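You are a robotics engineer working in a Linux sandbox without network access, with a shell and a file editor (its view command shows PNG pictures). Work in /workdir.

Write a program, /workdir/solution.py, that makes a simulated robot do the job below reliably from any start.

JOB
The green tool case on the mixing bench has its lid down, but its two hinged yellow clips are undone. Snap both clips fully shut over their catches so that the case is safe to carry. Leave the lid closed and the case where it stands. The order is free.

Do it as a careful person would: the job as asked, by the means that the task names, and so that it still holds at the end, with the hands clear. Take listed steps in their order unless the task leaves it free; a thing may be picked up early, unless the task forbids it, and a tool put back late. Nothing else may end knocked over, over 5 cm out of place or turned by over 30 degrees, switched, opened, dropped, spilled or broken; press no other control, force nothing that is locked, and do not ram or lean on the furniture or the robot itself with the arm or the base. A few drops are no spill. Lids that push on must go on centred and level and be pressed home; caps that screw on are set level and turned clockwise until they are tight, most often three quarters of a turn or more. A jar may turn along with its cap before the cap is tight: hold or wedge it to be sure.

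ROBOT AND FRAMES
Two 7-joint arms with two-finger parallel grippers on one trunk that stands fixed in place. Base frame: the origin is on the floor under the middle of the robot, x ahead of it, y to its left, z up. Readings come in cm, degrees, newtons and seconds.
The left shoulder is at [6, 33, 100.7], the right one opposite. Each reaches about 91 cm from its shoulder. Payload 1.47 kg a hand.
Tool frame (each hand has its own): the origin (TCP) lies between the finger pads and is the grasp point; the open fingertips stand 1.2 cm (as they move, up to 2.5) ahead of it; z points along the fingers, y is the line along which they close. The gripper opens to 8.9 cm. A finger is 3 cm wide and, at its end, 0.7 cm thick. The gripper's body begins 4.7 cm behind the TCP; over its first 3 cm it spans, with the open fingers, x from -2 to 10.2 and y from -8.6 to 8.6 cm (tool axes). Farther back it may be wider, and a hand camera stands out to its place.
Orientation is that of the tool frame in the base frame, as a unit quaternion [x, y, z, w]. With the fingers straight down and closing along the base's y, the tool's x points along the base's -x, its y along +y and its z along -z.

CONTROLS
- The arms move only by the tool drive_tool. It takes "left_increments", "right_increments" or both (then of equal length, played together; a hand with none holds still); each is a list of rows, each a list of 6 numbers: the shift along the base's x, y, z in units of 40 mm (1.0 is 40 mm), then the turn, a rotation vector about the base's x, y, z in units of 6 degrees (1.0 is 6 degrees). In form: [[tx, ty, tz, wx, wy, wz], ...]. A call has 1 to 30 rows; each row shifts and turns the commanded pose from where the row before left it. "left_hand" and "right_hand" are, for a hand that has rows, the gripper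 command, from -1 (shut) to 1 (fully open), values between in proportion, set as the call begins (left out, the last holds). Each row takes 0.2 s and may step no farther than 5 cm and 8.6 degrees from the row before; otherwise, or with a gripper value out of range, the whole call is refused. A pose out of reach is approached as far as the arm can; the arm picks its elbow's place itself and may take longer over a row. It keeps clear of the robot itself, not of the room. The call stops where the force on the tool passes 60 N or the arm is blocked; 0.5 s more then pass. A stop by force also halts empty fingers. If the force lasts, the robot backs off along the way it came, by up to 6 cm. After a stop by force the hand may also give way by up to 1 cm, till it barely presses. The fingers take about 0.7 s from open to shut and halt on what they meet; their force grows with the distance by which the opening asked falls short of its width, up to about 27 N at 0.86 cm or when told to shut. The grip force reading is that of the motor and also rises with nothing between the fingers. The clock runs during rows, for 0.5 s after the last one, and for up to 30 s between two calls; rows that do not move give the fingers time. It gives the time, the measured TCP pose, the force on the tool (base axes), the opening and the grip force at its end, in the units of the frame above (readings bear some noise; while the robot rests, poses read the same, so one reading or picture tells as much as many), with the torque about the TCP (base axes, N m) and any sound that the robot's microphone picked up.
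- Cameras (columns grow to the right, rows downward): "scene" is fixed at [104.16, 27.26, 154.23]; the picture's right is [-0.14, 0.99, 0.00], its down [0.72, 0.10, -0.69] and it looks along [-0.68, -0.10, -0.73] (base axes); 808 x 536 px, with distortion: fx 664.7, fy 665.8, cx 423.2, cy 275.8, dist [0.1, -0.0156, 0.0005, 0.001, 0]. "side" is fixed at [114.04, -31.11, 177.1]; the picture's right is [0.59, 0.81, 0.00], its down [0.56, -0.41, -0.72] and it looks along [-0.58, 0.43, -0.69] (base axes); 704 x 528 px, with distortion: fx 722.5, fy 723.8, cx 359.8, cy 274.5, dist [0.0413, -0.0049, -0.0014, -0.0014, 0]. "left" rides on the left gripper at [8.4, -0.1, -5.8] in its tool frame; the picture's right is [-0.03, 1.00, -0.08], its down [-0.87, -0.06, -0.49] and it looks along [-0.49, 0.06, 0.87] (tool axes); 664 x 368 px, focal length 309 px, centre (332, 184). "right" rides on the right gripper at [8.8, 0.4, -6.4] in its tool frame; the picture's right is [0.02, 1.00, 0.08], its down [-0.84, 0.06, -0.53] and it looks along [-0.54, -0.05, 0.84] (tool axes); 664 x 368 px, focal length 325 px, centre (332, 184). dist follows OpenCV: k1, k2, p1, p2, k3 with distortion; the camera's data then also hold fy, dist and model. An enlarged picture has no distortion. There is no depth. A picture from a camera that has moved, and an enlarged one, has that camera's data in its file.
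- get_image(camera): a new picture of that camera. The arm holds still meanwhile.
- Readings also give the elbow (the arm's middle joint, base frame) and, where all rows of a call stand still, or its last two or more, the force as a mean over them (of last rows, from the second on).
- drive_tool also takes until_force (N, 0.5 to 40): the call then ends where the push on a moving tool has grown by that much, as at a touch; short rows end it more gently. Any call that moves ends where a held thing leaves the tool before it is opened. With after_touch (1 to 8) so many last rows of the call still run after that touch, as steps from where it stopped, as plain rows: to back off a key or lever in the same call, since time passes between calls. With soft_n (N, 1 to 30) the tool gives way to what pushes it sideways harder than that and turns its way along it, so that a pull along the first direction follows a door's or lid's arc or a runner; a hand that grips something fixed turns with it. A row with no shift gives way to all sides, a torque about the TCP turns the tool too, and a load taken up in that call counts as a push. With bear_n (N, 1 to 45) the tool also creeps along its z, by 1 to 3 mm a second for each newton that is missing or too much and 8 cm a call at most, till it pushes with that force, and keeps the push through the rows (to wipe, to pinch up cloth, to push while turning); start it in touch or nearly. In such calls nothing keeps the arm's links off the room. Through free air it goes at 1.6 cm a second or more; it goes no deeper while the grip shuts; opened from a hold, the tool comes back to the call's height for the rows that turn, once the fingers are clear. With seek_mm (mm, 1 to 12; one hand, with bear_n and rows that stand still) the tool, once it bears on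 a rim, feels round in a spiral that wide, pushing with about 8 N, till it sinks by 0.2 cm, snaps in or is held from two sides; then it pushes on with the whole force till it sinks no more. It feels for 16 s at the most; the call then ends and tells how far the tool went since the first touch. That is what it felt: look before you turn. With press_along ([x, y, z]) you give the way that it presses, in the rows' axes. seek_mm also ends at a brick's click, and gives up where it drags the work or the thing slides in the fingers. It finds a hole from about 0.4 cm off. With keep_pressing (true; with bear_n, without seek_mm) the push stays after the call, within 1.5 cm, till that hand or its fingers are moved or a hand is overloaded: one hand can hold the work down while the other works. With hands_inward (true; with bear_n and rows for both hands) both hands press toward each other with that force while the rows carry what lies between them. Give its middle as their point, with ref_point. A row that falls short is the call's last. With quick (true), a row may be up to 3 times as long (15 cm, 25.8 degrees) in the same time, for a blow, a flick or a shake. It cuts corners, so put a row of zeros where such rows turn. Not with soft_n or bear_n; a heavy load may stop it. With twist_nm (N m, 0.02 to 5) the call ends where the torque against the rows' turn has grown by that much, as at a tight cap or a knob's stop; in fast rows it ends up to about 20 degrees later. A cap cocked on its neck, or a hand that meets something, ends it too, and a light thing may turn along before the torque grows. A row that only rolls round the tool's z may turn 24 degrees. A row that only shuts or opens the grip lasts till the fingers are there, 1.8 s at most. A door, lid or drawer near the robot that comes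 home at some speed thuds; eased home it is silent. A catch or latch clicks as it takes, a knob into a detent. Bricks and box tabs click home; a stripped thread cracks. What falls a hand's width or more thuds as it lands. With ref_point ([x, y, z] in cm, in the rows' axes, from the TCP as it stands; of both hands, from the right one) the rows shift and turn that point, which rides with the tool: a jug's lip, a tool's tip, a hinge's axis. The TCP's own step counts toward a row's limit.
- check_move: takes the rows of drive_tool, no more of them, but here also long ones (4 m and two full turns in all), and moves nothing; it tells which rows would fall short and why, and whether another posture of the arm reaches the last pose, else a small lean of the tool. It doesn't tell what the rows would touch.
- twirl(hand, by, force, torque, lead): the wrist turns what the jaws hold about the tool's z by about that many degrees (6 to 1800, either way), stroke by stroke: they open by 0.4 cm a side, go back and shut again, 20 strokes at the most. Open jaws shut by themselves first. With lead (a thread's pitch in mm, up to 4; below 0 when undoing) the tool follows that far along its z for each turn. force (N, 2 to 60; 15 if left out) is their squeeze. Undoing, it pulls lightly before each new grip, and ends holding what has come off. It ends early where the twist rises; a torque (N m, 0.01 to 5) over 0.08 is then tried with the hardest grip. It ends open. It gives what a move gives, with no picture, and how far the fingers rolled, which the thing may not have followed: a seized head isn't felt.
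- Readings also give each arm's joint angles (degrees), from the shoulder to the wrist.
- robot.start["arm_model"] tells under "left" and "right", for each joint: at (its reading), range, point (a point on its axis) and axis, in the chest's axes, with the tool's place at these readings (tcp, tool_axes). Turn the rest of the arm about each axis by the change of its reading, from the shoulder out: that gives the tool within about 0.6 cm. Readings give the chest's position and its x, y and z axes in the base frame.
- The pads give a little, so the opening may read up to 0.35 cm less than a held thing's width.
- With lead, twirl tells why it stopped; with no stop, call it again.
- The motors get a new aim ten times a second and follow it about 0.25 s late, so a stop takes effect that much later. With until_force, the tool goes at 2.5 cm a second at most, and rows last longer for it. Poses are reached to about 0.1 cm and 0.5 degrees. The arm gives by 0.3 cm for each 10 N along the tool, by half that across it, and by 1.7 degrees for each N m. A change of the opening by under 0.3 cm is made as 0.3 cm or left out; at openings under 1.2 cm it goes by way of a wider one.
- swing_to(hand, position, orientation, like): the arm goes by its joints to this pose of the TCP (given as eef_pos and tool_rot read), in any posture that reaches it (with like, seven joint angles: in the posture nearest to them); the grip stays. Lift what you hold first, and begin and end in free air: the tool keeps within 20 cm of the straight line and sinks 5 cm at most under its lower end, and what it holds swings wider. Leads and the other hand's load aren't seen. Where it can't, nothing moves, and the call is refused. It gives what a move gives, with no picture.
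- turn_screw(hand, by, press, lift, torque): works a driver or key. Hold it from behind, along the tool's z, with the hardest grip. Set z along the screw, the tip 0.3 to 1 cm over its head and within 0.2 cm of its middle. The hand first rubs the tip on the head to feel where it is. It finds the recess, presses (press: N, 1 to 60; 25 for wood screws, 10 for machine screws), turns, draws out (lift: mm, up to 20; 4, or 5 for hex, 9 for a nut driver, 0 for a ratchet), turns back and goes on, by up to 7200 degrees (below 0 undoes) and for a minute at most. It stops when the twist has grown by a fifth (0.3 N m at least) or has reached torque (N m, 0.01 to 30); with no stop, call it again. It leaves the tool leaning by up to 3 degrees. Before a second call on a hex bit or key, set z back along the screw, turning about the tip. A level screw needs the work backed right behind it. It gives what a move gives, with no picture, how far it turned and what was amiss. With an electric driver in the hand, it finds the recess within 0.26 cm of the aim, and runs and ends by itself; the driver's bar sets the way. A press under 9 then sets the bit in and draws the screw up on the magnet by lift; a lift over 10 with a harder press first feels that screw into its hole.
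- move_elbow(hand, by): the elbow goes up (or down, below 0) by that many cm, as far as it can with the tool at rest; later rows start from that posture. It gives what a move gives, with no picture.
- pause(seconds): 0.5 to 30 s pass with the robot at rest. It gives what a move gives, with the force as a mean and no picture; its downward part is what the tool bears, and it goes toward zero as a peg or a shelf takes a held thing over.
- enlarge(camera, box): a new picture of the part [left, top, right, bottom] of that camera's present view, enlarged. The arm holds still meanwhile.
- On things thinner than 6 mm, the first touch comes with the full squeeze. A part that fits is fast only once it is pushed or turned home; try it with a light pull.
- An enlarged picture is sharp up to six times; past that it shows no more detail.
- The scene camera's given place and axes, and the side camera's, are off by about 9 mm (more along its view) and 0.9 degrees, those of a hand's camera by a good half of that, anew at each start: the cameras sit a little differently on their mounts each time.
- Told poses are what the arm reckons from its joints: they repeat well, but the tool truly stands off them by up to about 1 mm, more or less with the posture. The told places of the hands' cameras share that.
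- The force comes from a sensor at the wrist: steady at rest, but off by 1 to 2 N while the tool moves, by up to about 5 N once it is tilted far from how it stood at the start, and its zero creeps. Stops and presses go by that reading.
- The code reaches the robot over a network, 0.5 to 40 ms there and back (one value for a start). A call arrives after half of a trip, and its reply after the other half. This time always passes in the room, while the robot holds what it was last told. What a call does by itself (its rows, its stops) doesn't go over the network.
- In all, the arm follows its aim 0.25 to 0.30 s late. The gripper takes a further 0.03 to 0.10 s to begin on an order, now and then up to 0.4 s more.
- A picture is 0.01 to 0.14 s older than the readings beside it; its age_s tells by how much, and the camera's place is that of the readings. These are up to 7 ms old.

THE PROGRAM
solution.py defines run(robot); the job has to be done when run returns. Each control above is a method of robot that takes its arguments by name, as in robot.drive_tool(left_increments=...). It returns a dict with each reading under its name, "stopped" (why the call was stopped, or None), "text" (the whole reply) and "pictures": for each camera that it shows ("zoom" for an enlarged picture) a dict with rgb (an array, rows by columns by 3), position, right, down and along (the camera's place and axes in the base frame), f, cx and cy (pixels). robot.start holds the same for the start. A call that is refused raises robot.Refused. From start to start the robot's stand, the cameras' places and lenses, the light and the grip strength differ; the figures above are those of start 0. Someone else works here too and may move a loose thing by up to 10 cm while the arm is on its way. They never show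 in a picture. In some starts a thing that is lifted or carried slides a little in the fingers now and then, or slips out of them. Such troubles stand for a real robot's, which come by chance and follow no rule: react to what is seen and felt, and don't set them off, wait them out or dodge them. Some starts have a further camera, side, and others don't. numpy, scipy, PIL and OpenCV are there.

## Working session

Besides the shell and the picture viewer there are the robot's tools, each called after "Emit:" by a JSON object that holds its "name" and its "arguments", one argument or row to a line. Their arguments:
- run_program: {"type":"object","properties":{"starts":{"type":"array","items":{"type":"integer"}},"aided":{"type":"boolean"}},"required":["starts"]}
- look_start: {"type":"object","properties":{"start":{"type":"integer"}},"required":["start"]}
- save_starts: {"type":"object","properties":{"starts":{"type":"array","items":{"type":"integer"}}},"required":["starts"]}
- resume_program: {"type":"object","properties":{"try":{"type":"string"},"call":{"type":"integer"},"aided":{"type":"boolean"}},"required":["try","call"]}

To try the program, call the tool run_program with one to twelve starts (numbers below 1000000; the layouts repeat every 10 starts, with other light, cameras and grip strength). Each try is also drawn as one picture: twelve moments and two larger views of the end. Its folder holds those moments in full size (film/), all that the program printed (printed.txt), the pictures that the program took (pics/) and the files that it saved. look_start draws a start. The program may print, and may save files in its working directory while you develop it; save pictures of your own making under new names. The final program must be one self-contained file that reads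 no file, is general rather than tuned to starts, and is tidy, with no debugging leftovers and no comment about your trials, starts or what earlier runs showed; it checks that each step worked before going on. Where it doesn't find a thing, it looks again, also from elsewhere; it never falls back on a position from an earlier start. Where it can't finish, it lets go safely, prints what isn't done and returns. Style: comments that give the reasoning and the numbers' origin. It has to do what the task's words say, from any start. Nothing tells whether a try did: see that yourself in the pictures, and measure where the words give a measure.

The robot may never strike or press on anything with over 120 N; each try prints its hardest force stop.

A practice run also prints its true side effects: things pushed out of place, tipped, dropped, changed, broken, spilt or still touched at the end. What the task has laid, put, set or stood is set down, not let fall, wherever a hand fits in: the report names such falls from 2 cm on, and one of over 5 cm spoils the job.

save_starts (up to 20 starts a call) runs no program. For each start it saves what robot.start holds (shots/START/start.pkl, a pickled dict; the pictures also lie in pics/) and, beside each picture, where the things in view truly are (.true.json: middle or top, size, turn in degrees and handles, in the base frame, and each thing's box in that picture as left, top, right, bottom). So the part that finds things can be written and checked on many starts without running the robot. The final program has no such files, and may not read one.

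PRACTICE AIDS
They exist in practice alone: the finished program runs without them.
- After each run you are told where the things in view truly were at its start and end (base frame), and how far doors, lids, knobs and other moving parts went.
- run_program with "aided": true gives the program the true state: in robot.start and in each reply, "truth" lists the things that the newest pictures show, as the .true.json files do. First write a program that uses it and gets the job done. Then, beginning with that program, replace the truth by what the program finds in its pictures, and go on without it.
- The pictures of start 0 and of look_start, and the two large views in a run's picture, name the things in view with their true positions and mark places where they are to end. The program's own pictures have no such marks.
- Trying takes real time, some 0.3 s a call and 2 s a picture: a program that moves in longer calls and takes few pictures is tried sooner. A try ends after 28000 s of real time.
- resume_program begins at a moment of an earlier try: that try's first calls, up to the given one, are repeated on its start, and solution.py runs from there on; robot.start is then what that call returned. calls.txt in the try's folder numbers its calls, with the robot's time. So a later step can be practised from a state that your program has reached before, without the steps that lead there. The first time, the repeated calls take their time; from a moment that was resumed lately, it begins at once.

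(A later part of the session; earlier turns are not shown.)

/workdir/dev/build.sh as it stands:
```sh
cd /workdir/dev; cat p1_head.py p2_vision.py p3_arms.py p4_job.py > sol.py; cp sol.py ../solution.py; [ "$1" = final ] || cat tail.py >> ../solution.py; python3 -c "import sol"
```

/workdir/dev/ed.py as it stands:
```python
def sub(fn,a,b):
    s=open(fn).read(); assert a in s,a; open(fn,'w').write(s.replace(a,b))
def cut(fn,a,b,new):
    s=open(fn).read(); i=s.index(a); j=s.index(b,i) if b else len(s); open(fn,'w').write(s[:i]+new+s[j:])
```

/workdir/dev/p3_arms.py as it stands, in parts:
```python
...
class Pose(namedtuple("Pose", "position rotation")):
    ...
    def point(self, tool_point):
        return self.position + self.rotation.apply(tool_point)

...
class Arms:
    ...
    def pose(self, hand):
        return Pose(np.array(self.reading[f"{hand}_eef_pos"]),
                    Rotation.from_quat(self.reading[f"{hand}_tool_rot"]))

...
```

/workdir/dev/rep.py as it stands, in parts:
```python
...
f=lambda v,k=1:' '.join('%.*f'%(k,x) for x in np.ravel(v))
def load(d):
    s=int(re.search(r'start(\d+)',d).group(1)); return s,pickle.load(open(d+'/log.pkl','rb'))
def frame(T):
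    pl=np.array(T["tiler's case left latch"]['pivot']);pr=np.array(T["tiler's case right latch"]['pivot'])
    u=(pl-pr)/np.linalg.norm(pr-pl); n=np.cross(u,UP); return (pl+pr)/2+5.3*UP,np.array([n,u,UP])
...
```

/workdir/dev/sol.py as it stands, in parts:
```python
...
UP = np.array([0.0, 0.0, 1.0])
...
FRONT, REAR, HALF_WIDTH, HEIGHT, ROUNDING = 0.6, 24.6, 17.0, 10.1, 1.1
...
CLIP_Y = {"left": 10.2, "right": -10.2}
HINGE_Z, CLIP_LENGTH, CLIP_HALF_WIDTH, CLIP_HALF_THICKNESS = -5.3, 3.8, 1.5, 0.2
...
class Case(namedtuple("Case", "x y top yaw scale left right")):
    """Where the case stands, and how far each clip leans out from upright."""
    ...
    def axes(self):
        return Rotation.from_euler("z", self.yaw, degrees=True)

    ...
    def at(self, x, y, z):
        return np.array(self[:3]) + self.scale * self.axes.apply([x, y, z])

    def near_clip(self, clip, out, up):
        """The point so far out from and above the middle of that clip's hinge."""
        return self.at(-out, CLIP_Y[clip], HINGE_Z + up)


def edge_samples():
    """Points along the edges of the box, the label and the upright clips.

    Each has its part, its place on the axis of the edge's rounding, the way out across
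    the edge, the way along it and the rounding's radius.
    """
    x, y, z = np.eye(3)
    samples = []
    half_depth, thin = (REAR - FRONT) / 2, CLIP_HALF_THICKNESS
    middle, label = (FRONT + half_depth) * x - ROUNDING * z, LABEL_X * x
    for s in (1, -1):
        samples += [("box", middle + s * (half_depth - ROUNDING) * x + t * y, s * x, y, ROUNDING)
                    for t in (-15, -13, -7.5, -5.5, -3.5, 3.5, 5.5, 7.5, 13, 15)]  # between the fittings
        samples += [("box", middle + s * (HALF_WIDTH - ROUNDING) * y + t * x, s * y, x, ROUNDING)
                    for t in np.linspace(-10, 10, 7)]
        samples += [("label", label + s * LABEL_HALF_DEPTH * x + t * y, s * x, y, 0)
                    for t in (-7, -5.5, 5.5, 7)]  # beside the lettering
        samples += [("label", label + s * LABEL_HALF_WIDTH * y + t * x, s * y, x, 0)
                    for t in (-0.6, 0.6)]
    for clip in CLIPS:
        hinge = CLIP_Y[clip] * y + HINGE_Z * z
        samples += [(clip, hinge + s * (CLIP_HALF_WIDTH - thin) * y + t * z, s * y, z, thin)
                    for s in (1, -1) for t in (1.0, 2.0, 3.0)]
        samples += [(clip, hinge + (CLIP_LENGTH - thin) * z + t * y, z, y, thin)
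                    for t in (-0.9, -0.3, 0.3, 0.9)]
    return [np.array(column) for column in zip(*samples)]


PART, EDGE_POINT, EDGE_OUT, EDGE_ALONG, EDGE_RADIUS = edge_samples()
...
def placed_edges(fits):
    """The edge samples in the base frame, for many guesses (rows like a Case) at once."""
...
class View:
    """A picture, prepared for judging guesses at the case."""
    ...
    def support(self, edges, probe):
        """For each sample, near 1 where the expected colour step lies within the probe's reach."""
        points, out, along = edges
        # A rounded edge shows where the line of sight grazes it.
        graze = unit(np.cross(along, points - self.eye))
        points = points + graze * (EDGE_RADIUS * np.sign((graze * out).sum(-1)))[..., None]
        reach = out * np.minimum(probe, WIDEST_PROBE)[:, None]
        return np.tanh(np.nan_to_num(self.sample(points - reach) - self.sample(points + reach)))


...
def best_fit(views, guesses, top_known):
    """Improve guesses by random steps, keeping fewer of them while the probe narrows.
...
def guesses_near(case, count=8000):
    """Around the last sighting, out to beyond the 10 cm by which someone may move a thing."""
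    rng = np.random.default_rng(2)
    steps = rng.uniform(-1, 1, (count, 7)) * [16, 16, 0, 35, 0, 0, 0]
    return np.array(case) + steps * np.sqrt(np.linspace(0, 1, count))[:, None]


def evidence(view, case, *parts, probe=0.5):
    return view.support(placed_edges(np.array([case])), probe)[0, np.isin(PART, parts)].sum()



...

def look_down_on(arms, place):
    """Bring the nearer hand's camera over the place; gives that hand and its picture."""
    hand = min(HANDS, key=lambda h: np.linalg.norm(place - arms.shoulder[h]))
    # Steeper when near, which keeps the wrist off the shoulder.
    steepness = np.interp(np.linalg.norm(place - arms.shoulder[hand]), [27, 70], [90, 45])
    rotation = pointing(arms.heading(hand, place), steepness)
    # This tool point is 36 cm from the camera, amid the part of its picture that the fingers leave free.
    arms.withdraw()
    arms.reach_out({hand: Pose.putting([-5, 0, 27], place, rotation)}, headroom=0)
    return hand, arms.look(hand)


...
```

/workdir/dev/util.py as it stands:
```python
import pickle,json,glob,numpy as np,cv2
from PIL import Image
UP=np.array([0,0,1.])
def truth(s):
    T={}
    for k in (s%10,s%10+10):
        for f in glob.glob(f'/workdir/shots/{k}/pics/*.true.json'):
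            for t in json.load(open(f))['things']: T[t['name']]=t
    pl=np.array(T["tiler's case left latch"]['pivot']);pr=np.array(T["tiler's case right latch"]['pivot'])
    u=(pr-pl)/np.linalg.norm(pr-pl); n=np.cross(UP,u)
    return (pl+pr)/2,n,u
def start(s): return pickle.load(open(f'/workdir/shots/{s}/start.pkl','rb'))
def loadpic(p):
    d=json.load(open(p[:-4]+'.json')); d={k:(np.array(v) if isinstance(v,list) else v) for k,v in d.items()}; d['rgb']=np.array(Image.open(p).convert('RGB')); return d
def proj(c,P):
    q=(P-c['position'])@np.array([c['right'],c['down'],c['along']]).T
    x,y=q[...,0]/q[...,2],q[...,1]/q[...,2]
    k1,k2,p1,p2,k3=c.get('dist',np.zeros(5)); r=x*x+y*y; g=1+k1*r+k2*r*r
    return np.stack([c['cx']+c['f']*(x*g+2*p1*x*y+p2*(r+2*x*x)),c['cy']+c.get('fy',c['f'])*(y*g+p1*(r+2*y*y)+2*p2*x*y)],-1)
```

View /workdir/runs/016_start2/pics/000_scene.png

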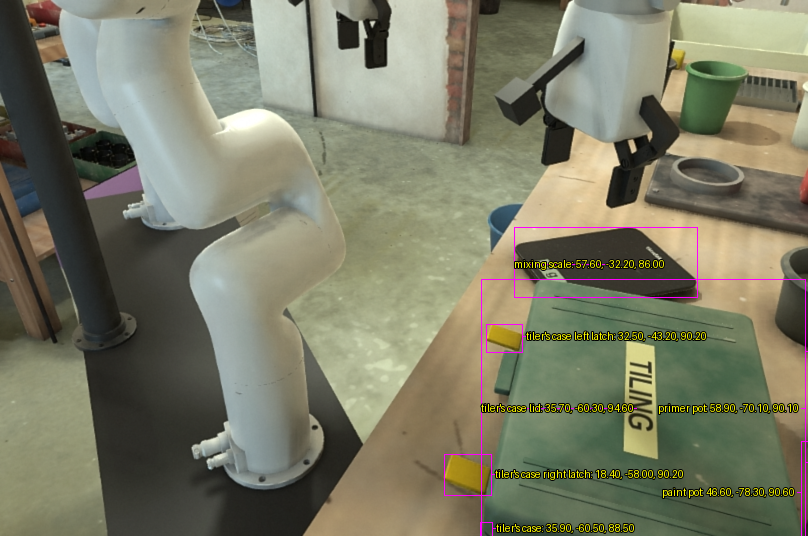

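View /workdir/runs/016_start2/pics/000_side.png

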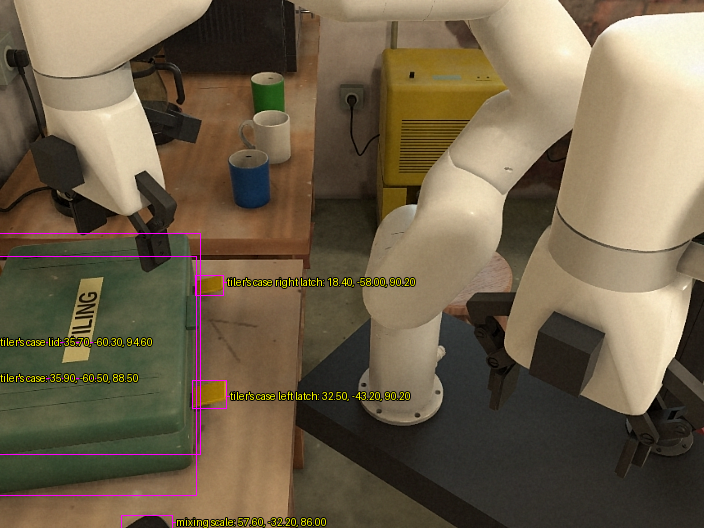

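View /workdir/runs/016_start2/pics/000_right.png

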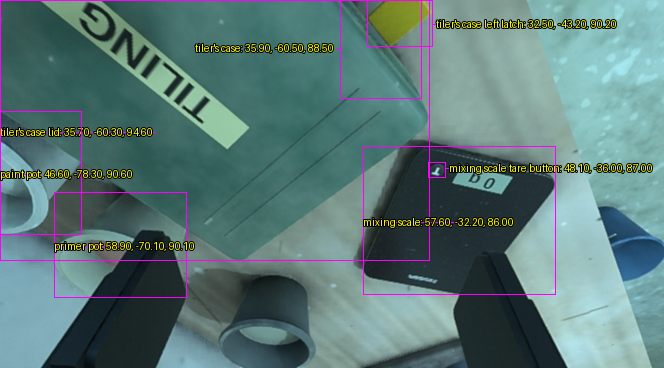

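```bash
cd /workdir/dev; python3 one.py 2 ../runs/015_start*; python3 rep.py fit,stop,ease_off ../runs/015_start*
```

```text
== ../runs/015_start2
0 r F -0 -0 3 Mz -3 A -2.11 9.78 -2.10 B 0.42 5.38 -0.14 w 5.44 1.0 | 29.6 0.0 0.0 0.0  
2 r F -3 -1 9 Mz -4 A -2.10 9.84 -2.19 B 0.45 5.39 -0.16 w 5.51 2.6 | 29.6 0.0 0.0 0.0  
4 r F -0 -0 0 Mz -3 A -2.18 9.63 -2.94 B 0.32 5.25 -1.00 w 5.41 0.0 | 29.6 0.0 0.0 0.2  
5 r F -3 -0 1 Mz -2 A -2.19 9.64 -3.19 B 0.31 5.25 -1.24 w 5.41 0.0 | 29.6 0.1 0.1 0.0  
== ../runs/015_start4
== ../runs/015_start8
0 r F -1 -0 2 Mz -1 A -1.72 -10.36 -2.02 B 0.76 -5.94 -0.05 w 5.44 0.9 | 42.8 0.0 0.0 0.0  
2 r F -3 0 7 Mz -1 A -1.68 -10.35 -2.08 B 0.81 -5.90 -0.06 w 5.48 2.3 | 42.8 0.0 0.0 0.0  
4 r F -5 1 12 Mz -5 A -1.63 -10.24 -2.16 B 0.89 -5.70 -0.05 w 5.6 3.6 | 42.8 0.0 0.0 0.0  
6 r F -1 -1 3 Mz -2 A -1.46 -10.07 -2.17 B 0.94 -5.62 -0.04 w 5.48 0.5 | 44.4 0.0 0.0 0.0  ght hand): the held thing left the tool;
== ../runs/015_start2
5 fit -0.42 -0.47 0.33 yaw 0.8 sc 1.000 ang 74 64 [80.0, 80.0]
7 fit 0.58 -0.20 0.28 yaw 0.3 sc 1.000 ang 85 89 [80.0, 80.0]
9 touch_li L F 0 -0 -1 @ -28.1 90.4 17.1 R F 0 -0 1 @ 9.7 -0.0 0.4 | 80.0 80.0  d): the force on the tool changed 
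10 touch_li L F 1 -1 -1 @ -28.1 90.4 17.1 R F -0 0 1 @ 9.7 -0.0 0.4 | 80.0 80.0  ): the force on the tool changed b
12 fit 0.45 -0.22 0.06 yaw 0.4 sc 1.016 ang 88 91 [80.0, 80.0]
15 fit 0.10 -0.35 0.06 yaw 1.8 sc 0.996 ang 70 72 [80.0, 80.0]
30 shut_wit L F 0 -0 -0 @ -28.1 90.4 17.1 R F -0 -0 2 @ -0.8 7.5 -1.3 | 29.6 80.0  d): the force on the tool changed 
31 shut_wit L F 0 -0 -0 @ -28.1 90.4 17.1 R F -0 -0 2 @ -0.8 7.5 -1.3 | 29.6 80.0  ): the force on the tool changed b
38 ease_off L F 0 -0 -1 @ -28.1 90.4 17.1 R F -2 1 0 @ -0.9 7.4 -2.4 | 29.6 80.0  
46 fit -2.60 -1.21 0.06 yaw 0.6 sc 0.934 ang 34 25 [29.6, 80.0]
73 ease_off L F 0 -0 -0 @ -28.1 90.4 17.1 R F 0 -0 0 @ -1.4 -8.4 -1.9 | 29.6 80.0  
== ../runs/015_start4
5 fit -0.18 -1.04 -0.56 yaw -1.9 sc 1.000 ang 91 76 [80.0, 80.0]
7 fit 0.68 0.17 0.30 yaw 0.9 sc 1.000 ang 77 99 [80.0, 80.0]
9 touch_li L F 0 1 -0 @ 23.9 31.1 15.6 R F -0 -0 1 @ 9.1 0.6 1.8 | 80.0 80.0  d): the force on the tool changed 
10 touch_li L F -0 1 -0 @ 23.9 31.1 15.6 R F -0 -0 1 @ 9.1 0.6 1.8 | 80.0 80.0  ): the force on the tool changed b
12 fit 0.71 0.21 -0.07 yaw 0.9 sc 1.011 ang 76 100 [80.0, 80.0]
15 fit -0.87 0.48 -0.07 yaw 0.8 sc 0.966 ang 42 46 [80.0, 80.0]
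36 ease_off L F -0 0 -0 @ -1.0 8.0 -1.9 R F -0 0 1 @ 2.2 -31.2 15.6 | 52.4 80.0  
44 fit -0.78 0.13 -0.07 yaw -0.1 sc 0.997 ang 32 39 [52.5, 80.0]
65 ease_off L F -0 1 -1 @ 23.9 31.2 15.6 R F -1 0 -0 @ -0.8 -7.5 -1.8 | 52.5 49.2  
== ../runs/015_start8
5 fit -0.77 0.04 0.47 yaw -0.1 sc 1.000 ang 77 71 [80.0, 80.0]
7 fit 0.04 -0.54 1.47 yaw -0.0 sc 1.000 ang 67 100 [80.0, 80.0]
9 touch_li L F 2 3 4 @ 25.2 36.4 16.3 R F -1 0 1 @ 8.5 0.0 1.6 | 80.0 80.0  d): the force on the tool changed 
10 touch_li L F 2 3 4 @ 25.2 36.4 16.3 R F -0 0 0 @ 8.5 0.0 1.6 | 80.0 80.0  ): the force on the tool changed b
12 fit 0.11 -0.55 0.00 yaw -0.0 sc 1.042 ang 64 100 [80.0, 80.0]
15 fit -0.52 0.24 0.00 yaw 6.6 sc 0.996 ang 32 84 [80.0, 80.0]
21 fit -0.37 -0.09 0.00 yaw -1.4 sc 1.036 ang 65 47 [80.0, 80.0]
26 raise_cl L F 2 3 4 @ 25.2 36.4 16.3 R F -0 -0 -0 @ -3.3 -10.6 -4.9 | 80.0 69.6  ): the force on the tool changed b
42 shut_wit L F 2 3 4 @ 25.2 36.4 16.3 R F -0 -0 1 @ -0.5 -8.1 -1.2 | 80.0 42.8  d): the force on the tool changed 
43 shut_wit L F 2 3 4 @ 25.2 36.4 16.3 R F -0 -0 0 @ -0.5 -8.0 -1.2 | 80.0 42.8  ): the force on the tool changed b
50 steer L F 2 3 4 @ 25.1 36.4 16.3 R F -1 -1 3 @ -0.3 -7.7 -1.3 | 80.0 44.4  ): the held thing left the tool; t
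51 ease_off L F 2 3 4 @ 25.1 36.4 16.3 R F -2 -1 3 @ -0.3 -7.7 -1.3 | 80.0 44.4  
```

```bash
cd /workdir/dev; python3 - <<'E'
import pickle,numpy as np
np.set_printoptions(suppress=True,precision=2,linewidth=200)
s=pickle.load(open('../shots/2/start.pkl','rb'))
for h in('left','right'):
    m=s['arm_model'][h]
    for k,v in m.items(): print(h,k,np.array(v).tolist())
for i in range(10):
    s=pickle.load(open(f'../shots/{i}/start.pkl','rb'))
    print(i,*[(np.round(s[h+'_joint angles']).astype(int).tolist(),np.round(s[h+'_eef_pos']).astype(int).tolist()) for h in('left','right')])
E
```

```text
left at [43.97, -4.4, 10.22, 93.9, 0.8, 90.38, -125.94]
left range [[-175.0, 175.0], [-116.0, 118.0], [-175.0, 175.0], [-3.0, 181.0], [-175.0, 175.0], [-95.0, 178.0], [-175.0, 175.0]]
left point [[6.0, 33.0, 0.0], [6.0, 33.0, 0.0], [4.38, 34.56, 29.21], [7.44, 30.31, 29.61], [27.38, 2.53, 37.61], [27.38, 2.53, 37.61], [31.83, -3.64, 27.92]]
left axis [[0.0, 0.0, -1.0], [0.6943, 0.7197, 0.0], [0.0552, -0.0533, -0.9971], [0.8106, 0.5855, 0.0136], [-0.5854, 0.8107, -0.0074], [0.8107, 0.5855, -0.0004], [-0.0001, 0.0008, 1.0]]
left slides [False, False, False, False, False, False, False]
left tcp [31.83, -3.65, 12.94]
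left tool_axes [[-1.0, 0.0017, -0.0001], [0.0017, 1.0, -0.0008], [0.0001, -0.0008, -1.0]]
right at [-63.03, -29.8, 25.93, 114.19, 12.53, 92.94, 140.61]
right range [[-175.0, 175.0], [-116.0, 118.0], [-175.0, 175.0], [-3.0, 181.0], [-175.0, 175.0], [-95.0, 178.0], [-175.0, 175.0]]
right point [[6.0, -33.0, 0.0], [6.0, -33.0, 0.0], [-0.6, -20.02, 25.43], [3.3, -22.63, 27.77], [30.47, -42.83, 37.11], [30.47, -42.83, 37.11], [36.34, -47.67, 27.41]]
right axis [[0.0, 0.0, 1.0], [0.8912, 0.4536, 0.0], [-0.2254, 0.4429, 0.8678], [0.6293, 0.7461, -0.2173], [0.7708, -0.635, 0.052], [0.6359, 0.7718, -0.0007], [0.0001, -0.001, -1.0]]
right slides [False, False, False, False, False, False, False]
right tcp [36.34, -47.69, 12.43]
right tool_axes [[-1.0, 0.0016, -0.0001], [0.0016, 1.0, -0.001], [0.0001, -0.001, -1.0]]
0 ([-61, -39, 33, 118, 20, 96, 148], [38, 38, 112]) ([148, -54, -63, 99, -49, 106, -99], [39, -3, 109])
1 ([68, -25, -27, 112, -11, 91, -137], [37, 14, 113]) ([62, -27, -23, 103, -10, 102, -140], [35, -18, 119])
2 ([44, -4, 10, 94, 1, 90, -126], [32, -4, 114]) ([-63, -30, 26, 114, 12, 93, 141], [36, -48, 113])
3 ([45, -13, -7, 98, -2, 95, -142], [38, 9, 116]) ([67, -41, -25, 113, -16, 104, -136], [32, -23, 117])
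4 ([61, -27, -22, 115, -10, 90, -139], [36, 15, 112]) ([64, -28, -24, 109, -12, 98, -139], [35, -17, 116])
5 ([101, -42, -66, 107, -38, 92, -140], [49, 27, 107]) ([41, -21, -6, 116, -2, 84, -144], [37, -13, 110])
6 ([46, -12, 3, 94, 1, 98, -131], [32, 3, 118]) ([81, -51, -40, 118, -31, 103, -135], [37, -28, 112])
7 ([39, -11, 0, 103, 0, 88, -141], [39, 7, 112]) ([-62, -18, 44, 113, 13, 80, 158], [47, -41, 107])
8 ([48, -19, -11, 108, -4, 91, -143], [37, 12, 114]) ([61, -44, -34, 126, -23, 92, -146], [37, -28, 108])
9 ([41, 1, 5, 87, 0, 92, -134], [39, -1, 114]) ([-55, -23, 28, 105, 11, 96, 153], [41, -43, 116])
```

```bash
cd /workdir/dev; cat ov.py; ls ../runs/015_start4/pics ../runs/015_start8/pics | grep png; cat tvis.py | head -40
```

```text
import sys
from rep import *
import sol
def fits(d):
    s,L=load(d); pics=sorted(p for p in glob.glob(d+'/pics/*.png') if '/000_' not in p); i=0; cur=[]; out=[]; fresh=True
    for e in L:
        if e['kind']=='get_image':
            if fresh: cur=[]; fresh=False
            cur.append(pics[i]); i+=1
        elif e['kind']=='best_fit' and cur: out.append((sol.Case(*e['out']),cur)); fresh=True
    return out
def draw(p,c):
    P=loadpic(p); v=sol.View(P); E=sol.placed_edges(np.array([c])); su=v.support(E,.5)[0]; im=P['rgb'][...,::-1].copy()
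    for q,w in zip(proj(P,E[0][0]),su):
        if abs(q).max()<2000: cv2.circle(im,(int(q[0]),int(q[1])),2,(255,0,255) if w>.4 else (0,0,255) if w<-.2 else (255,255,0),-1)
    cv2.putText(im,p[-13:]+' %.0f %.0f %.0f %.0f'%tuple(sol.evidence(v,c,k) for k in('box','label','left','right')),(5,360),0,.7,(0,255,255),2)
    return im
if __name__=='__main__':
    F=fits(sys.argv[1]); ims=[]
    for k in sys.argv[2:]:
        c,ps=F[int(k)]; ims+=[cv2.resize(draw(p,c),(664,368)) for p in ps]
    if len(ims)%2: ims.append(ims[0]*0)
    cv2.imwrite('/workdir/dev/ov.png',np.vstack([np.hstack(ims[i:i+2]) for i in range(0,len(ims),2)]))
000_left.png
000_right.png
000_scene.png
000_side.png
011_right.png
022_left.png
059_right.png
000_left.png
000_right.png
000_scene.png
000_side.png
010_right.png
020_left.png
028_right.png
import sys,time
from util import *
from vis import *
from multiprocessing import Pool
def f(s):
    st=start(s); o,n,u=truth(s); t=time.time()
    V=[View(st['pictures'][c]) for c in ('scene','left','right')]
    c=best_fit(V,guesses_anywhere(),False)
    d=np.array(c[:3])-o-5.3*UP
    return '%d d %5.1f %5.1f %5.1f yaw %6.1f ang %3.0f %3.0f'%(s,d@n,d@u,d[2],(c.yaw-np.degrees(np.arctan2(n[1],n[0]))+180)%360-180,c.left,c.right)+' '+' | '.join('%.0f %.0f %.0f'%tuple(evidence(v,c,*p,probe=1) for p in (['box'],['label'],CLIPS)) for v in V)+' t %.1f'%(time.time()-t)+' J %s %s'%([int(st['left_joint angles'][i]) for i in (0,6)],[int(st['right_joint angles'][i]) for i in (0,6)])+(' side' if 'side' in st['pictures'] else '')
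if __name__=='__main__':
    for r in Pool(2).imap(f,range(int(sys.argv[1]),int(sys.argv[2]))): print(r)
```

```bash
cd /workdir/dev; python3 ov.py ../runs/015_start4 1 2; cp ov.png a.png; python3 ov.py ../runs/015_start2 2 3; cp ov.png b.png; python3 ov.py ../runs/015_start8 2 3; python3 -c "
import cv2,numpy as np
cv2.imwrite('ov.png',np.vstack([cv2.imread(f) for f in('a.png','b.png','ov.png')]))"
```

```text
(no output)
```

View /workdir/dev/ov.png

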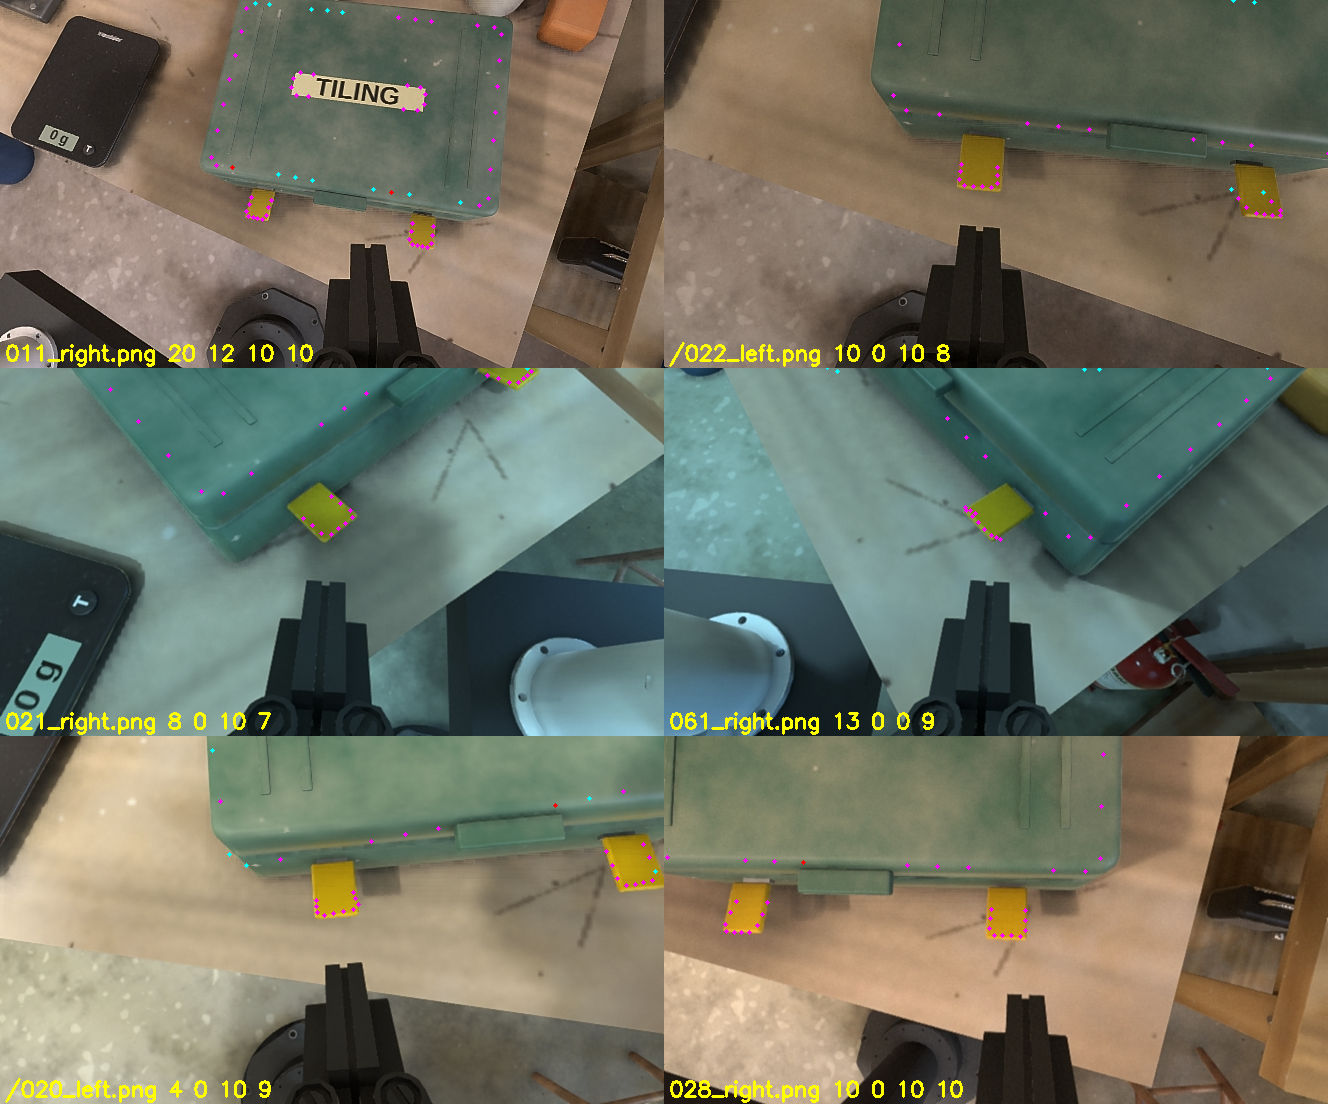

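```bash
cd /workdir/dev; cat > evalfit.py <<'E'
import sys,os
from rep import *
import sol
from multiprocessing import Pool
def groups(d):
    s,L=load(d); pics=sorted(p for p in glob.glob(d+'/pics/*.png') if '/000_' not in p); i=0; T={}; out=[]; last=None
    if sum(e['kind']=='get_image' for e in L)!=len(pics): return []
    for e in L:
        r=e['out']
        if isinstance(r,dict):
            for t in r.get('truth') or []: T[t['name']]=t
        if e['kind']=='get_image':
            try: O,M=frame(T)
            except KeyError: i+=1; continue
            c=sol.Case(*O,np.degrees(np.arctan2(M[0,1],M[0,0])),1,*[T[f"tiler's case {k} latch"]['now'] for k in sol.CLIPS])
            kind='scout' if 'look_down_on' in e['stack'] else 'close'
            if last=='get_image': out.append(('pair',c,[pics[i-1],pics[i]]))
            out.append((kind,c,[pics[i]])); i+=1
        last=e['kind']
    return out
def job(g):
    kind,c,ps=g; V=[sol.View(loadpic(p)) for p in ps]
    r=sol.best_fit(V,sol.guesses_near(c._replace(x=c.x+.7,y=c.y-.6,yaw=c.yaw+1.5,left=80,right=80)),True)
    e=[c.axes.apply(r.at(0,y,-5.3)-c.at(0,y,-5.3),inverse=True) for y in(10.2,-10.2)]+[c.axes.apply(r.at(24.6,0,0)-c.at(24.6,0,0),inverse=True)]
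    eye=c.axes.apply(V[0].eye-c[:3],inverse=True)
    if kind=='close': kind='front' if eye[0]<3 else 'rear'
    return kind,ps[0][8:],np.r_[e[0][:2],e[1][:2],e[2][0],r.yaw-c.yaw,r.left-c.left,r.right-c.right],[sum(sol.evidence(v,r,k) for v in V) for k in('box','label','left','right')],(c.left,c.right),eye
if __name__=='__main__':
    G=[g for d in sys.argv[2:] if os.path.exists(d+'/log.pkl') for g in groups(d)]
    R=Pool(os.cpu_count()).map(job,G); pickle.dump(R,open('ev.pkl','wb'))
    for k in('scout','pair','front'):
        E=np.array([r[2] for r in R if r[0]==k]); print(k,len(E),'mean',f(E.mean(0),2),'| sd',f(E.std(0),2),'| max',f(abs(E).max(0),2),'| min ev',f(np.min([r[3] for r in R if r[0]==k],0),0))
        if k in sys.argv[1]:
            for r in R:
                if r[0]==k: print('  ',r[1].replace('/pics','')[:-4],f(r[2][:5],1),'|',f(r[2][5:],0),'|',f(r[3],0),'|',f(r[4],0),'eye y %.0f'%r[5][1])
E
nproc; time python3 evalfit.py x ../runs/01[0-5]_start*
python3 - <<'E'
from ed import *
sub('p2_vision.py','''
    def near_clip(self, clip, out, up):
        """The point so far out from and above the middle of that clip's hinge."""
        return self.at(-out, CLIP_Y[clip], HINGE_Z + up)
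''','')
cut('p2_vision.py','        hinge = CLIP_Y[clip] * y + HINGE_Z * z','    return [np.array(column)','''        middle = CLIP_Y[clip] * y + (HINGE_Z + CLIP_LENGTH / 2) * z
        for s, t in product((1, -1), (-1, 0, 1)):
            samples += [(clip, middle + s * (CLIP_HALF_WIDTH - thin) * y + t * z, s * y, z, thin),
                        (clip, middle + s * (CLIP_LENGTH / 2 - thin) * z + t * y, s * z, y, thin)]
''')
sub('p2_vision.py','''        # A rounded edge shows where''','''        # A wall that faces the camera is as green as the lid, so the outline is at its foot.
        facing = (PART == "box") & (((self.eye - points) * out).sum(-1) > ROUNDING)
        points = points - facing[..., None] * (HEIGHT - 2 * ROUNDING) * UP
        # A rounded edge shows where''')
E
sh build.sh; time python3 evalfit.py front ../runs/01[0-5]_start*
```

```text
2
scout 12 mean 0.23 0.30 0.39 0.01 0.66 0.45 3.46 4.76 | sd 0.36 0.33 0.49 0.47 0.44 0.50 8.82 10.51 | max 0.59 0.80 0.90 0.89 1.20 1.02 20.00 20.00 | min ev 14 10 9 9
pair 33 mean 0.13 0.12 0.18 -0.00 0.30 0.16 10.01 -4.05 | sd 0.31 0.46 0.43 0.61 0.46 0.62 29.32 11.04 | max 0.88 1.39 1.37 1.75 0.96 1.86 100.00 32.53 | min ev 11 0 0 3
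front 36 mean -0.41 0.11 -0.02 0.07 -0.17 1.10 11.79 -9.95 | sd 0.96 0.72 0.99 0.62 1.61 1.87 38.85 20.33 | max 2.88 1.65 2.91 1.79 4.14 6.91 100.00 54.66 | min ev 1 -0 0 3
scout 12 mean 0.31 0.29 0.44 0.05 0.67 0.35 7.35 3.71 | sd 0.40 0.32 0.49 0.47 0.44 0.45 5.52 7.70 | max 0.69 0.74 0.96 0.89 1.25 0.83 19.75 16.09 | min ev 17 10 7 8
pair 33 mean 0.36 0.00 0.45 0.21 0.15 0.25 15.75 -2.36 | sd 0.44 0.40 0.42 0.49 0.46 0.85 28.37 13.58 | max 1.21 0.86 1.14 1.74 1.58 2.89 100.00 31.80 | min ev 17 -0 0 2
front 36 mean 0.32 0.06 0.53 -0.11 0.64 0.57 18.90 4.59 | sd 0.42 0.52 0.46 0.69 0.99 1.05 32.12 8.13 | max 1.23 1.34 1.23 1.87 2.57 2.72 97.26 20.00 | min ev 7 0 0 4
   010_start4/025_right 0.7 0.4 1.1 0.8 0.4 | 1 20 -3 | 11 3 12 7 | 80 80 eye y 10
   010_start4/066_right 0.5 0.2 1.1 -0.2 1.2 | 2 -2 20 | 11 2 12 7 | 0 80 eye y 10
   010_start4/074_right 0.3 0.0 0.9 0.0 0.6 | 2 -2 18 | 11 0 12 12 | 0 80 eye y -9
   010_start4/119_right 1.1 -0.6 0.6 0.1 0.0 | -2 21 -1 | 11 0 4 11 | 0 7 eye y -9
   010_start4/126_right 0.4 0.6 0.6 -0.0 1.2 | 1 -2 -2 | 12 0 10 11 | 0 7 eye y -9
   010_start9/009_scene -1.2 -0.5 -1.2 -0.1 -1.8 | -0 -1 -4 | 28 12 12 12 | 80 80 eye y -43
   010_start9/018_left -0.1 0.0 0.1 0.1 -0.1 | 1 -5 -2 | 12 0 12 12 | 80 80 eye y 12
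   010_start9/048_left -0.1 0.0 0.1 -0.1 0.1 | 0 -2 -1 | 12 0 12 12 | 0 80 eye y 12
   010_start9/056_left -0.0 -0.5 0.3 -0.3 -0.1 | 1 44 20 | 11 6 0 12 | 0 80 eye y -3
   010_start9/068_left -0.2 -0.2 0.1 -0.3 0.1 | 1 96 17 | 11 6 0 12 | 0 80 eye y -3
   010_start9/098_left -0.1 0.3 -0.1 -0.1 0.3 | 0 55 -2 | 13 6 0 12 | 0 0 eye y -3
   012_start0/019_right 0.2 -0.0 0.8 -1.7 2.5 | 1 -4 0 | 11 0 12 12 | 80 80 eye y 11
   012_start0/092_right 0.2 -0.1 0.7 -1.9 2.6 | 1 -5 4 | 12 0 11 12 | 7 80 eye y 11
   012_start0/122_right 0.3 -0.2 0.7 -1.8 2.5 | 1 -2 2 | 11 0 12 12 | 0 80 eye y 11
   012_start0/131_right -0.1 0.9 0.7 -0.4 2.0 | 2 -2 20 | 7 6 5 12 | 0 80 eye y -4
   012_start1/017_left 0.4 -0.3 0.6 -0.6 0.9 | 1 7 12 | 9 0 12 4 | 80 80 eye y 10
   012_start1/063_left 0.1 -0.3 0.4 -0.5 0.6 | 1 -2 7 | 10 0 12 6 | 0 80 eye y 9
   012_start1/071_left -0.1 -1.1 0.3 -0.2 -1.0 | 1 -2 14 | 7 0 11 12 | 0 80 eye y -10
   012_start1/106_left 0.6 0.1 0.1 -0.3 0.9 | -1 9 -2 | 8 0 7 11 | 0 0 eye y -10
   012_start3/017_left 0.6 0.7 1.0 0.5 1.1 | 1 -1 6 | 10 0 12 12 | 80 80 eye y 12
   012_start3/059_left 0.6 0.7 1.2 0.3 1.3 | 2 -2 4 | 11 0 12 12 | 0 80 eye y 12
   012_start3/068_left 0.6 0.3 0.8 0.3 0.7 | 1 54 5 | 10 3 0 12 | 0 80 eye y -5
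   012_start3/113_left 0.4 0.7 0.8 0.3 1.1 | 1 73 -2 | 10 3 0 12 | 0 0 eye y -7
   012_start4/019_right 0.7 0.1 1.2 0.2 0.8 | 1 -4 2 | 12 4 12 8 | 80 80 eye y 11
   012_start4/056_right 0.6 0.0 1.1 -0.1 1.0 | 1 -2 6 | 12 3 12 8 | 0 80 eye y 11
   012_start4/064_left 0.5 -1.3 0.5 -0.4 -0.7 | 0 96 13 | 9 0 0 12 | 0 80 eye y -6
   012_start7/018_right 0.1 0.7 0.1 1.4 -0.7 | -0 20 -1 | 10 0 12 6 | 80 80 eye y 10
   012_start7/063_right 0.0 0.7 0.2 1.4 -0.8 | 0 -2 0 | 10 0 11 7 | 0 80 eye y 10
   012_start7/072_right 0.9 -0.6 0.3 0.5 -0.7 | -2 43 3 | 10 1 3 12 | 0 80 eye y -9
   012_start7/121_right 1.2 0.7 0.3 0.7 0.8 | -3 97 -2 | 10 0 3 11 | 0 0 eye y -9
   015_start2/021_right 0.3 -0.4 0.4 -0.5 0.3 | 0 -1 -10 | 14 0 12 6 | 80 80 eye y 17
   015_start2/061_right 0.4 0.4 0.6 0.1 0.9 | 1 70 -5 | 13 0 0 12 | 30 80 eye y -18
   015_start4/022_left 0.5 -0.0 1.0 -0.7 1.5 | 1 2 7 | 12 0 12 12 | 80 80 eye y 11
   015_start4/059_right 0.5 0.3 0.7 0.1 0.9 | 1 3 -3 | 12 0 12 12 | 52 80 eye y -10
   015_start8/020_left 0.2 0.1 0.8 -0.0 0.7 | 2 16 8 | 12 0 12 11 | 80 80 eye y 10
   015_start8/028_right 0.5 0.5 0.2 -0.5 1.6 | -1 -5 18 | 10 0 12 12 | 80 80 eye y -11
real	0m42.175s
user	1m12.900s
sys	0m5.465s

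real	0m51.843s
user	1m29.274s
sys	0m6.472s
```

```bash
cd /workdir/dev; cat > resid.py <<'E'
from evalfit import *
from scipy.ndimage import map_coordinates
import collections
S=sol
G=[g for d in sys.argv[1:] if os.path.exists(d+'/log.pkl') for g in groups(d) if g[0]!='pair' and 'scene' not in g[2][0]]
R=collections.defaultdict(list)
for kind,c,ps in G:
    v=S.View(loadpic(ps[0])); eye=c.axes.apply(v.eye-c[:3],inverse=True)
    if kind=='close': kind='front' if eye[0]<3 else 'rear'
    p,o,a=S.placed_edges(np.array([c])); sh=np.linspace(-1.6,1.6,65)
    su=np.array([v.support((p+t*o,o,a),.2)[0] for t in sh])
    facing=((v.eye-p[0])*o[0]).sum(-1)>S.ROUNDING
    names=[]
    for i,part in enumerate(S.PART):
        n=part if part in('box','label') else 'clip%d'%round(getattr(c,part)/80)
        names.append(n+str(S.EDGE_OUT[i].astype(int).tolist())+('foot' if part=='box' and facing[i] else ''))
    names=np.array(names)
    for n in set(names):
        b=[np.average(sh,weights=(su[:,i]>.8*su[:,i].max())) for i in np.where(names==n)[0] if su[:,i].max()>.6]
        if len(b)>=2: R[kind,n].append(np.median(b))
for k in sorted(R):
    if len(R[k])>4: print(*k,len(R[k]),'%.2f sd %.2f'%(np.mean(R[k]),np.std(R[k])))
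E
python3 resid.py ../runs/01[0-5]_start*; python3 - <<'E'
import json,glob,numpy as np
for s in range(0,40,3):
    T={}
    for f in glob.glob(f'/workdir/shots/{s}/pics/*.true.json'):
        for t in json.load(open(f))['things']: T[t['name']]=t
    print(s,*[T.get("tiler's case"+k,{}).get('size') for k in('',' lid',' left latch')],end=' ; ')
E
```

```text
front box[-1, 0, 0]foot 35 -0.38 sd 0.28
front box[0, -1, 0] 16 0.13 sd 0.45
front box[0, 1, 0] 17 0.39 sd 0.33
front clip0[0, -1, 0] 18 0.15 sd 0.69
front clip0[0, 0, -1] 16 -0.68 sd 0.65
front clip0[0, 0, 1] 16 1.02 sd 0.48
front clip0[0, 1, 0] 16 -0.10 sd 0.54
front clip1[0, -1, 0] 25 0.06 sd 0.55
front clip1[0, 0, -1] 29 0.64 sd 0.36
front clip1[0, 0, 1] 28 -0.44 sd 0.35
front clip1[0, 1, 0] 29 -0.04 sd 0.53
front label[-1, 0, 0] 12 -0.72 sd 0.42
rear box[0, -1, 0] 11 0.29 sd 0.50
rear box[0, 1, 0] 16 0.17 sd 0.48
rear box[1, 0, 0] 15 0.02 sd 0.29
rear box[1, 0, 0]foot 14 0.16 sd 0.21
rear label[-1, 0, 0] 10 -0.06 sd 0.19
rear label[0, -1, 0] 7 0.45 sd 0.07
rear label[1, 0, 0] 14 0.02 sd 0.21
scout box[-1, 0, 0]foot 8 -0.61 sd 0.47
scout box[0, -1, 0] 12 -0.02 sd 0.55
scout box[0, 1, 0] 12 0.47 sd 0.33
scout box[1, 0, 0] 11 0.73 sd 0.51
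scout clip1[0, -1, 0] 12 -0.21 sd 0.33
scout clip1[0, 0, -1] 12 0.37 sd 0.63
scout clip1[0, 0, 1] 12 -0.45 sd 0.44
scout clip1[0, 1, 0] 12 0.08 sd 0.34
scout label[-1, 0, 0] 12 -0.45 sd 0.40
scout label[0, -1, 0] 11 -0.20 sd 0.46
scout label[0, 1, 0] 12 0.29 sd 0.31
scout label[1, 0, 0] 12 0.46 sd 0.41
0 [34.0, 24.0, 6.8] None None ; 3 None None None ; 6 [34.0, 24.0, 6.8] None None ; 9 [34.0, 24.0, 6.8] None None ; 12 [34.0, 24.0, 6.8] None None ; 15 None None None ; 18 [34.0, 24.0, 6.8] None None ; 21 [34.0, 24.0, 6.8] None None ; 24 [34.0, 24.0, 6.8] None None ; 27 [34.0, 24.0, 6.8] None None ; 30 [34.0, 24.0, 6.8] None None ; 33 [34.0, 24.0, 6.8] None None ; 36 None None None ; 39 [34.0, 24.0, 6.8] None None ; 
```

```bash
cd /workdir/dev; cat > fing.py <<'E'
from evalfit import *
from scipy.spatial.transform import Rotation as R
S=sol
def pics(d):
    s,L=load(d); P=sorted(p for p in glob.glob(d+'/pics/*.png') if '/000_' not in p); i=0; rd={}
    if sum(e['kind']=='get_image' for e in L)!=len(P): return
    for e in L:
        if isinstance(e['out'],dict): rd.update(e['out'])
        if e['kind']=='get_image':
            h=e['kw']['camera']
            if h in S.HANDS: yield P[i],h,S.Pose(np.array(rd[h+'_eef_pos']),R.from_quat(rd[h+'_tool_rot'])),rd[h+'_width']
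            i+=1
if __name__=='__main__':
    ims=[];seen=set()
    for d in sys.argv[1:]:
        for p,h,pose,w in pics(d):
            key=(d.split('start')[1],h)
            if key in seen: continue
            seen.add(key); P=loadpic(p); q=proj(P,pose.point([[1.5,s*.7,z] for s in(1,-1) for z in(2.43,1.43,.43)])); c=q[[0,3]].mean(0).astype(int)
            im=cv2.resize(P['rgb'][c[1]-30:c[1]+60,c[0]-50:c[0]+50,::-1],None,fx=2,fy=2)
            for u in q: cv2.circle(im,tuple(((u-c+[50,30])*2).astype(int).tolist()),2,(255,0,255),-1)
            cv2.putText(im,'%s%s %.2f'%(key[0],h[0],w),(2,14),0,.5,(0,255,255),1); ims.append(im)
    while len(ims)%6: ims.append(ims[0]*0)
    cv2.imwrite('ov.png',np.vstack([np.hstack(ims[i:i+6]) for i in range(0,len(ims),6)]))
E
python3 fing.py ../runs/01[0-5]_start*
```

```text
Traceback (most recent call last):
  File "/workdir/dev/fing.py", line 16, in <module>
    for p,h,pose,w in pics(d):
                      ~~~~^^^
  File "/workdir/dev/fing.py", line 5, in pics
    s,L=load(d); P=sorted(p for p in glob.glob(d+'/pics/*.png') if '/000_' not in p); i=0; rd={}
        ~~~~^^^
  File "/workdir/dev/rep.py", line 5, in load
    s=int(re.search(r'start(\d+)',d).group(1)); return s,pickle.load(open(d+'/log.pkl','rb'))
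                                                                     ~~~~^^^^^^^^^^^^^^^^^^^
FileNotFoundError: [Errno 2] No such file or directory: '../runs/011_start0/log.pkl'
```

View /workdir/dev/ov.png

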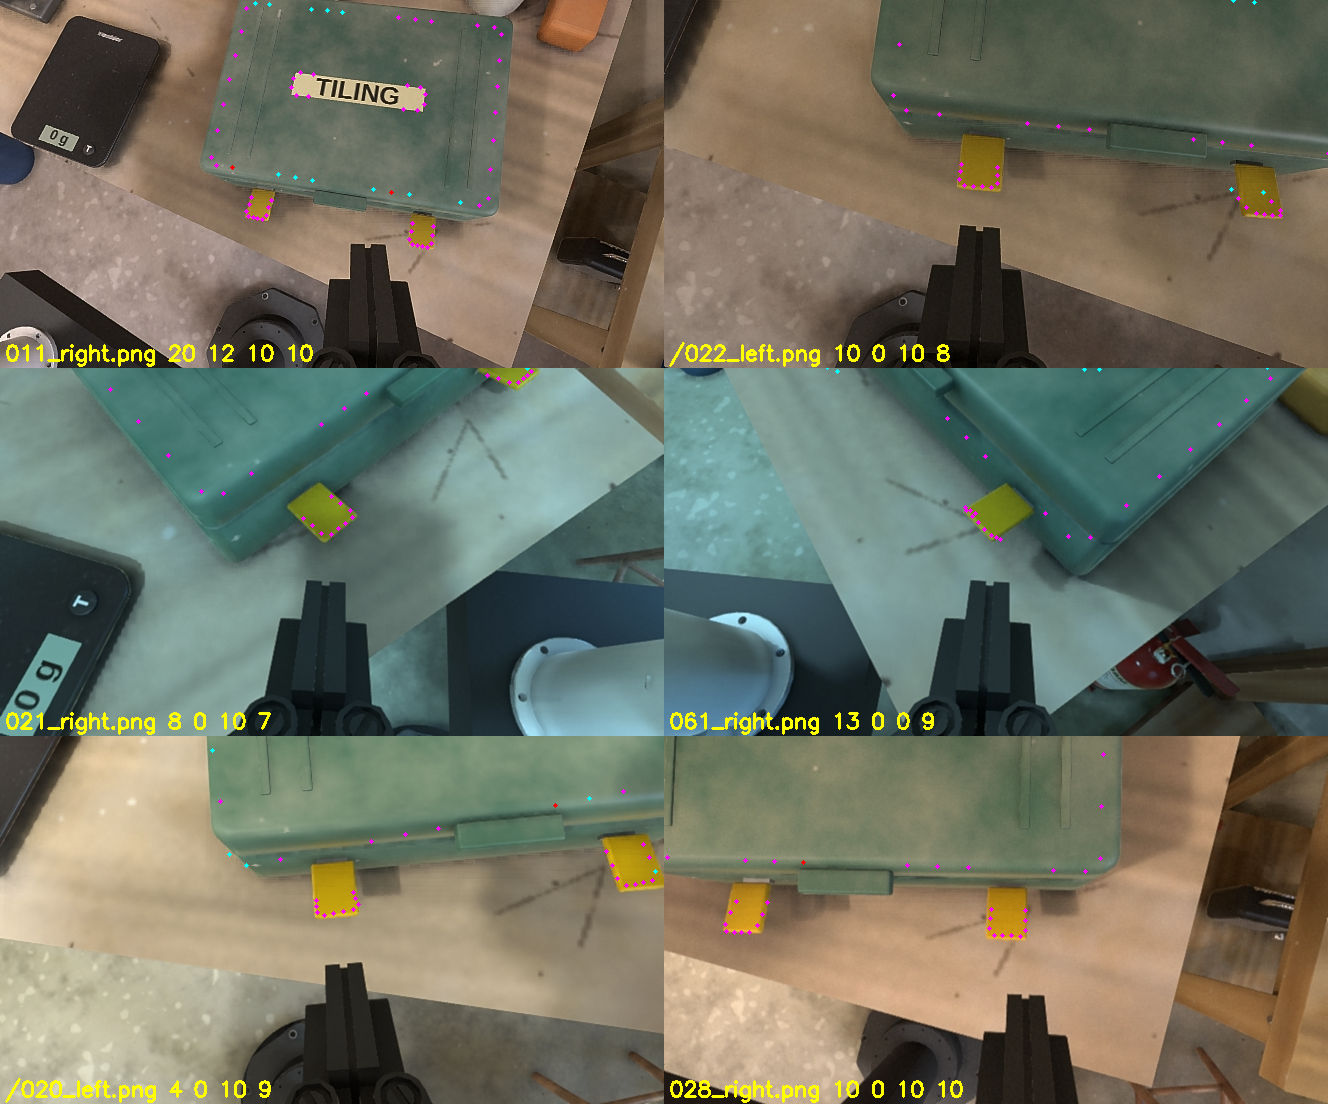

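```bash
cd /workdir/dev; python3 fing.py ../runs/01[02-5]_start* && echo ok
```

```text
Traceback (most recent call last):
  File "/workdir/dev/fing.py", line 16, in <module>
    for p,h,pose,w in pics(d):
                      ~~~~^^^
  File "/workdir/dev/fing.py", line 5, in pics
    s,L=load(d); P=sorted(p for p in glob.glob(d+'/pics/*.png') if '/000_' not in p); i=0; rd={}
        ~~~~^^^
  File "/workdir/dev/rep.py", line 5, in load
    s=int(re.search(r'start(\d+)',d).group(1)); return s,pickle.load(open(d+'/log.pkl','rb'))
                                                                     ~~~~^^^^^^^^^^^^^^^^^^^
FileNotFoundError: [Errno 2] No such file or directory: '../runs/013_start3/log.pkl'
```

```bash
cd /workdir/dev; python3 fing.py $(ls ../runs/01*/log.pkl | xargs -n1 dirname) && echo ok
```

```text
ok
```

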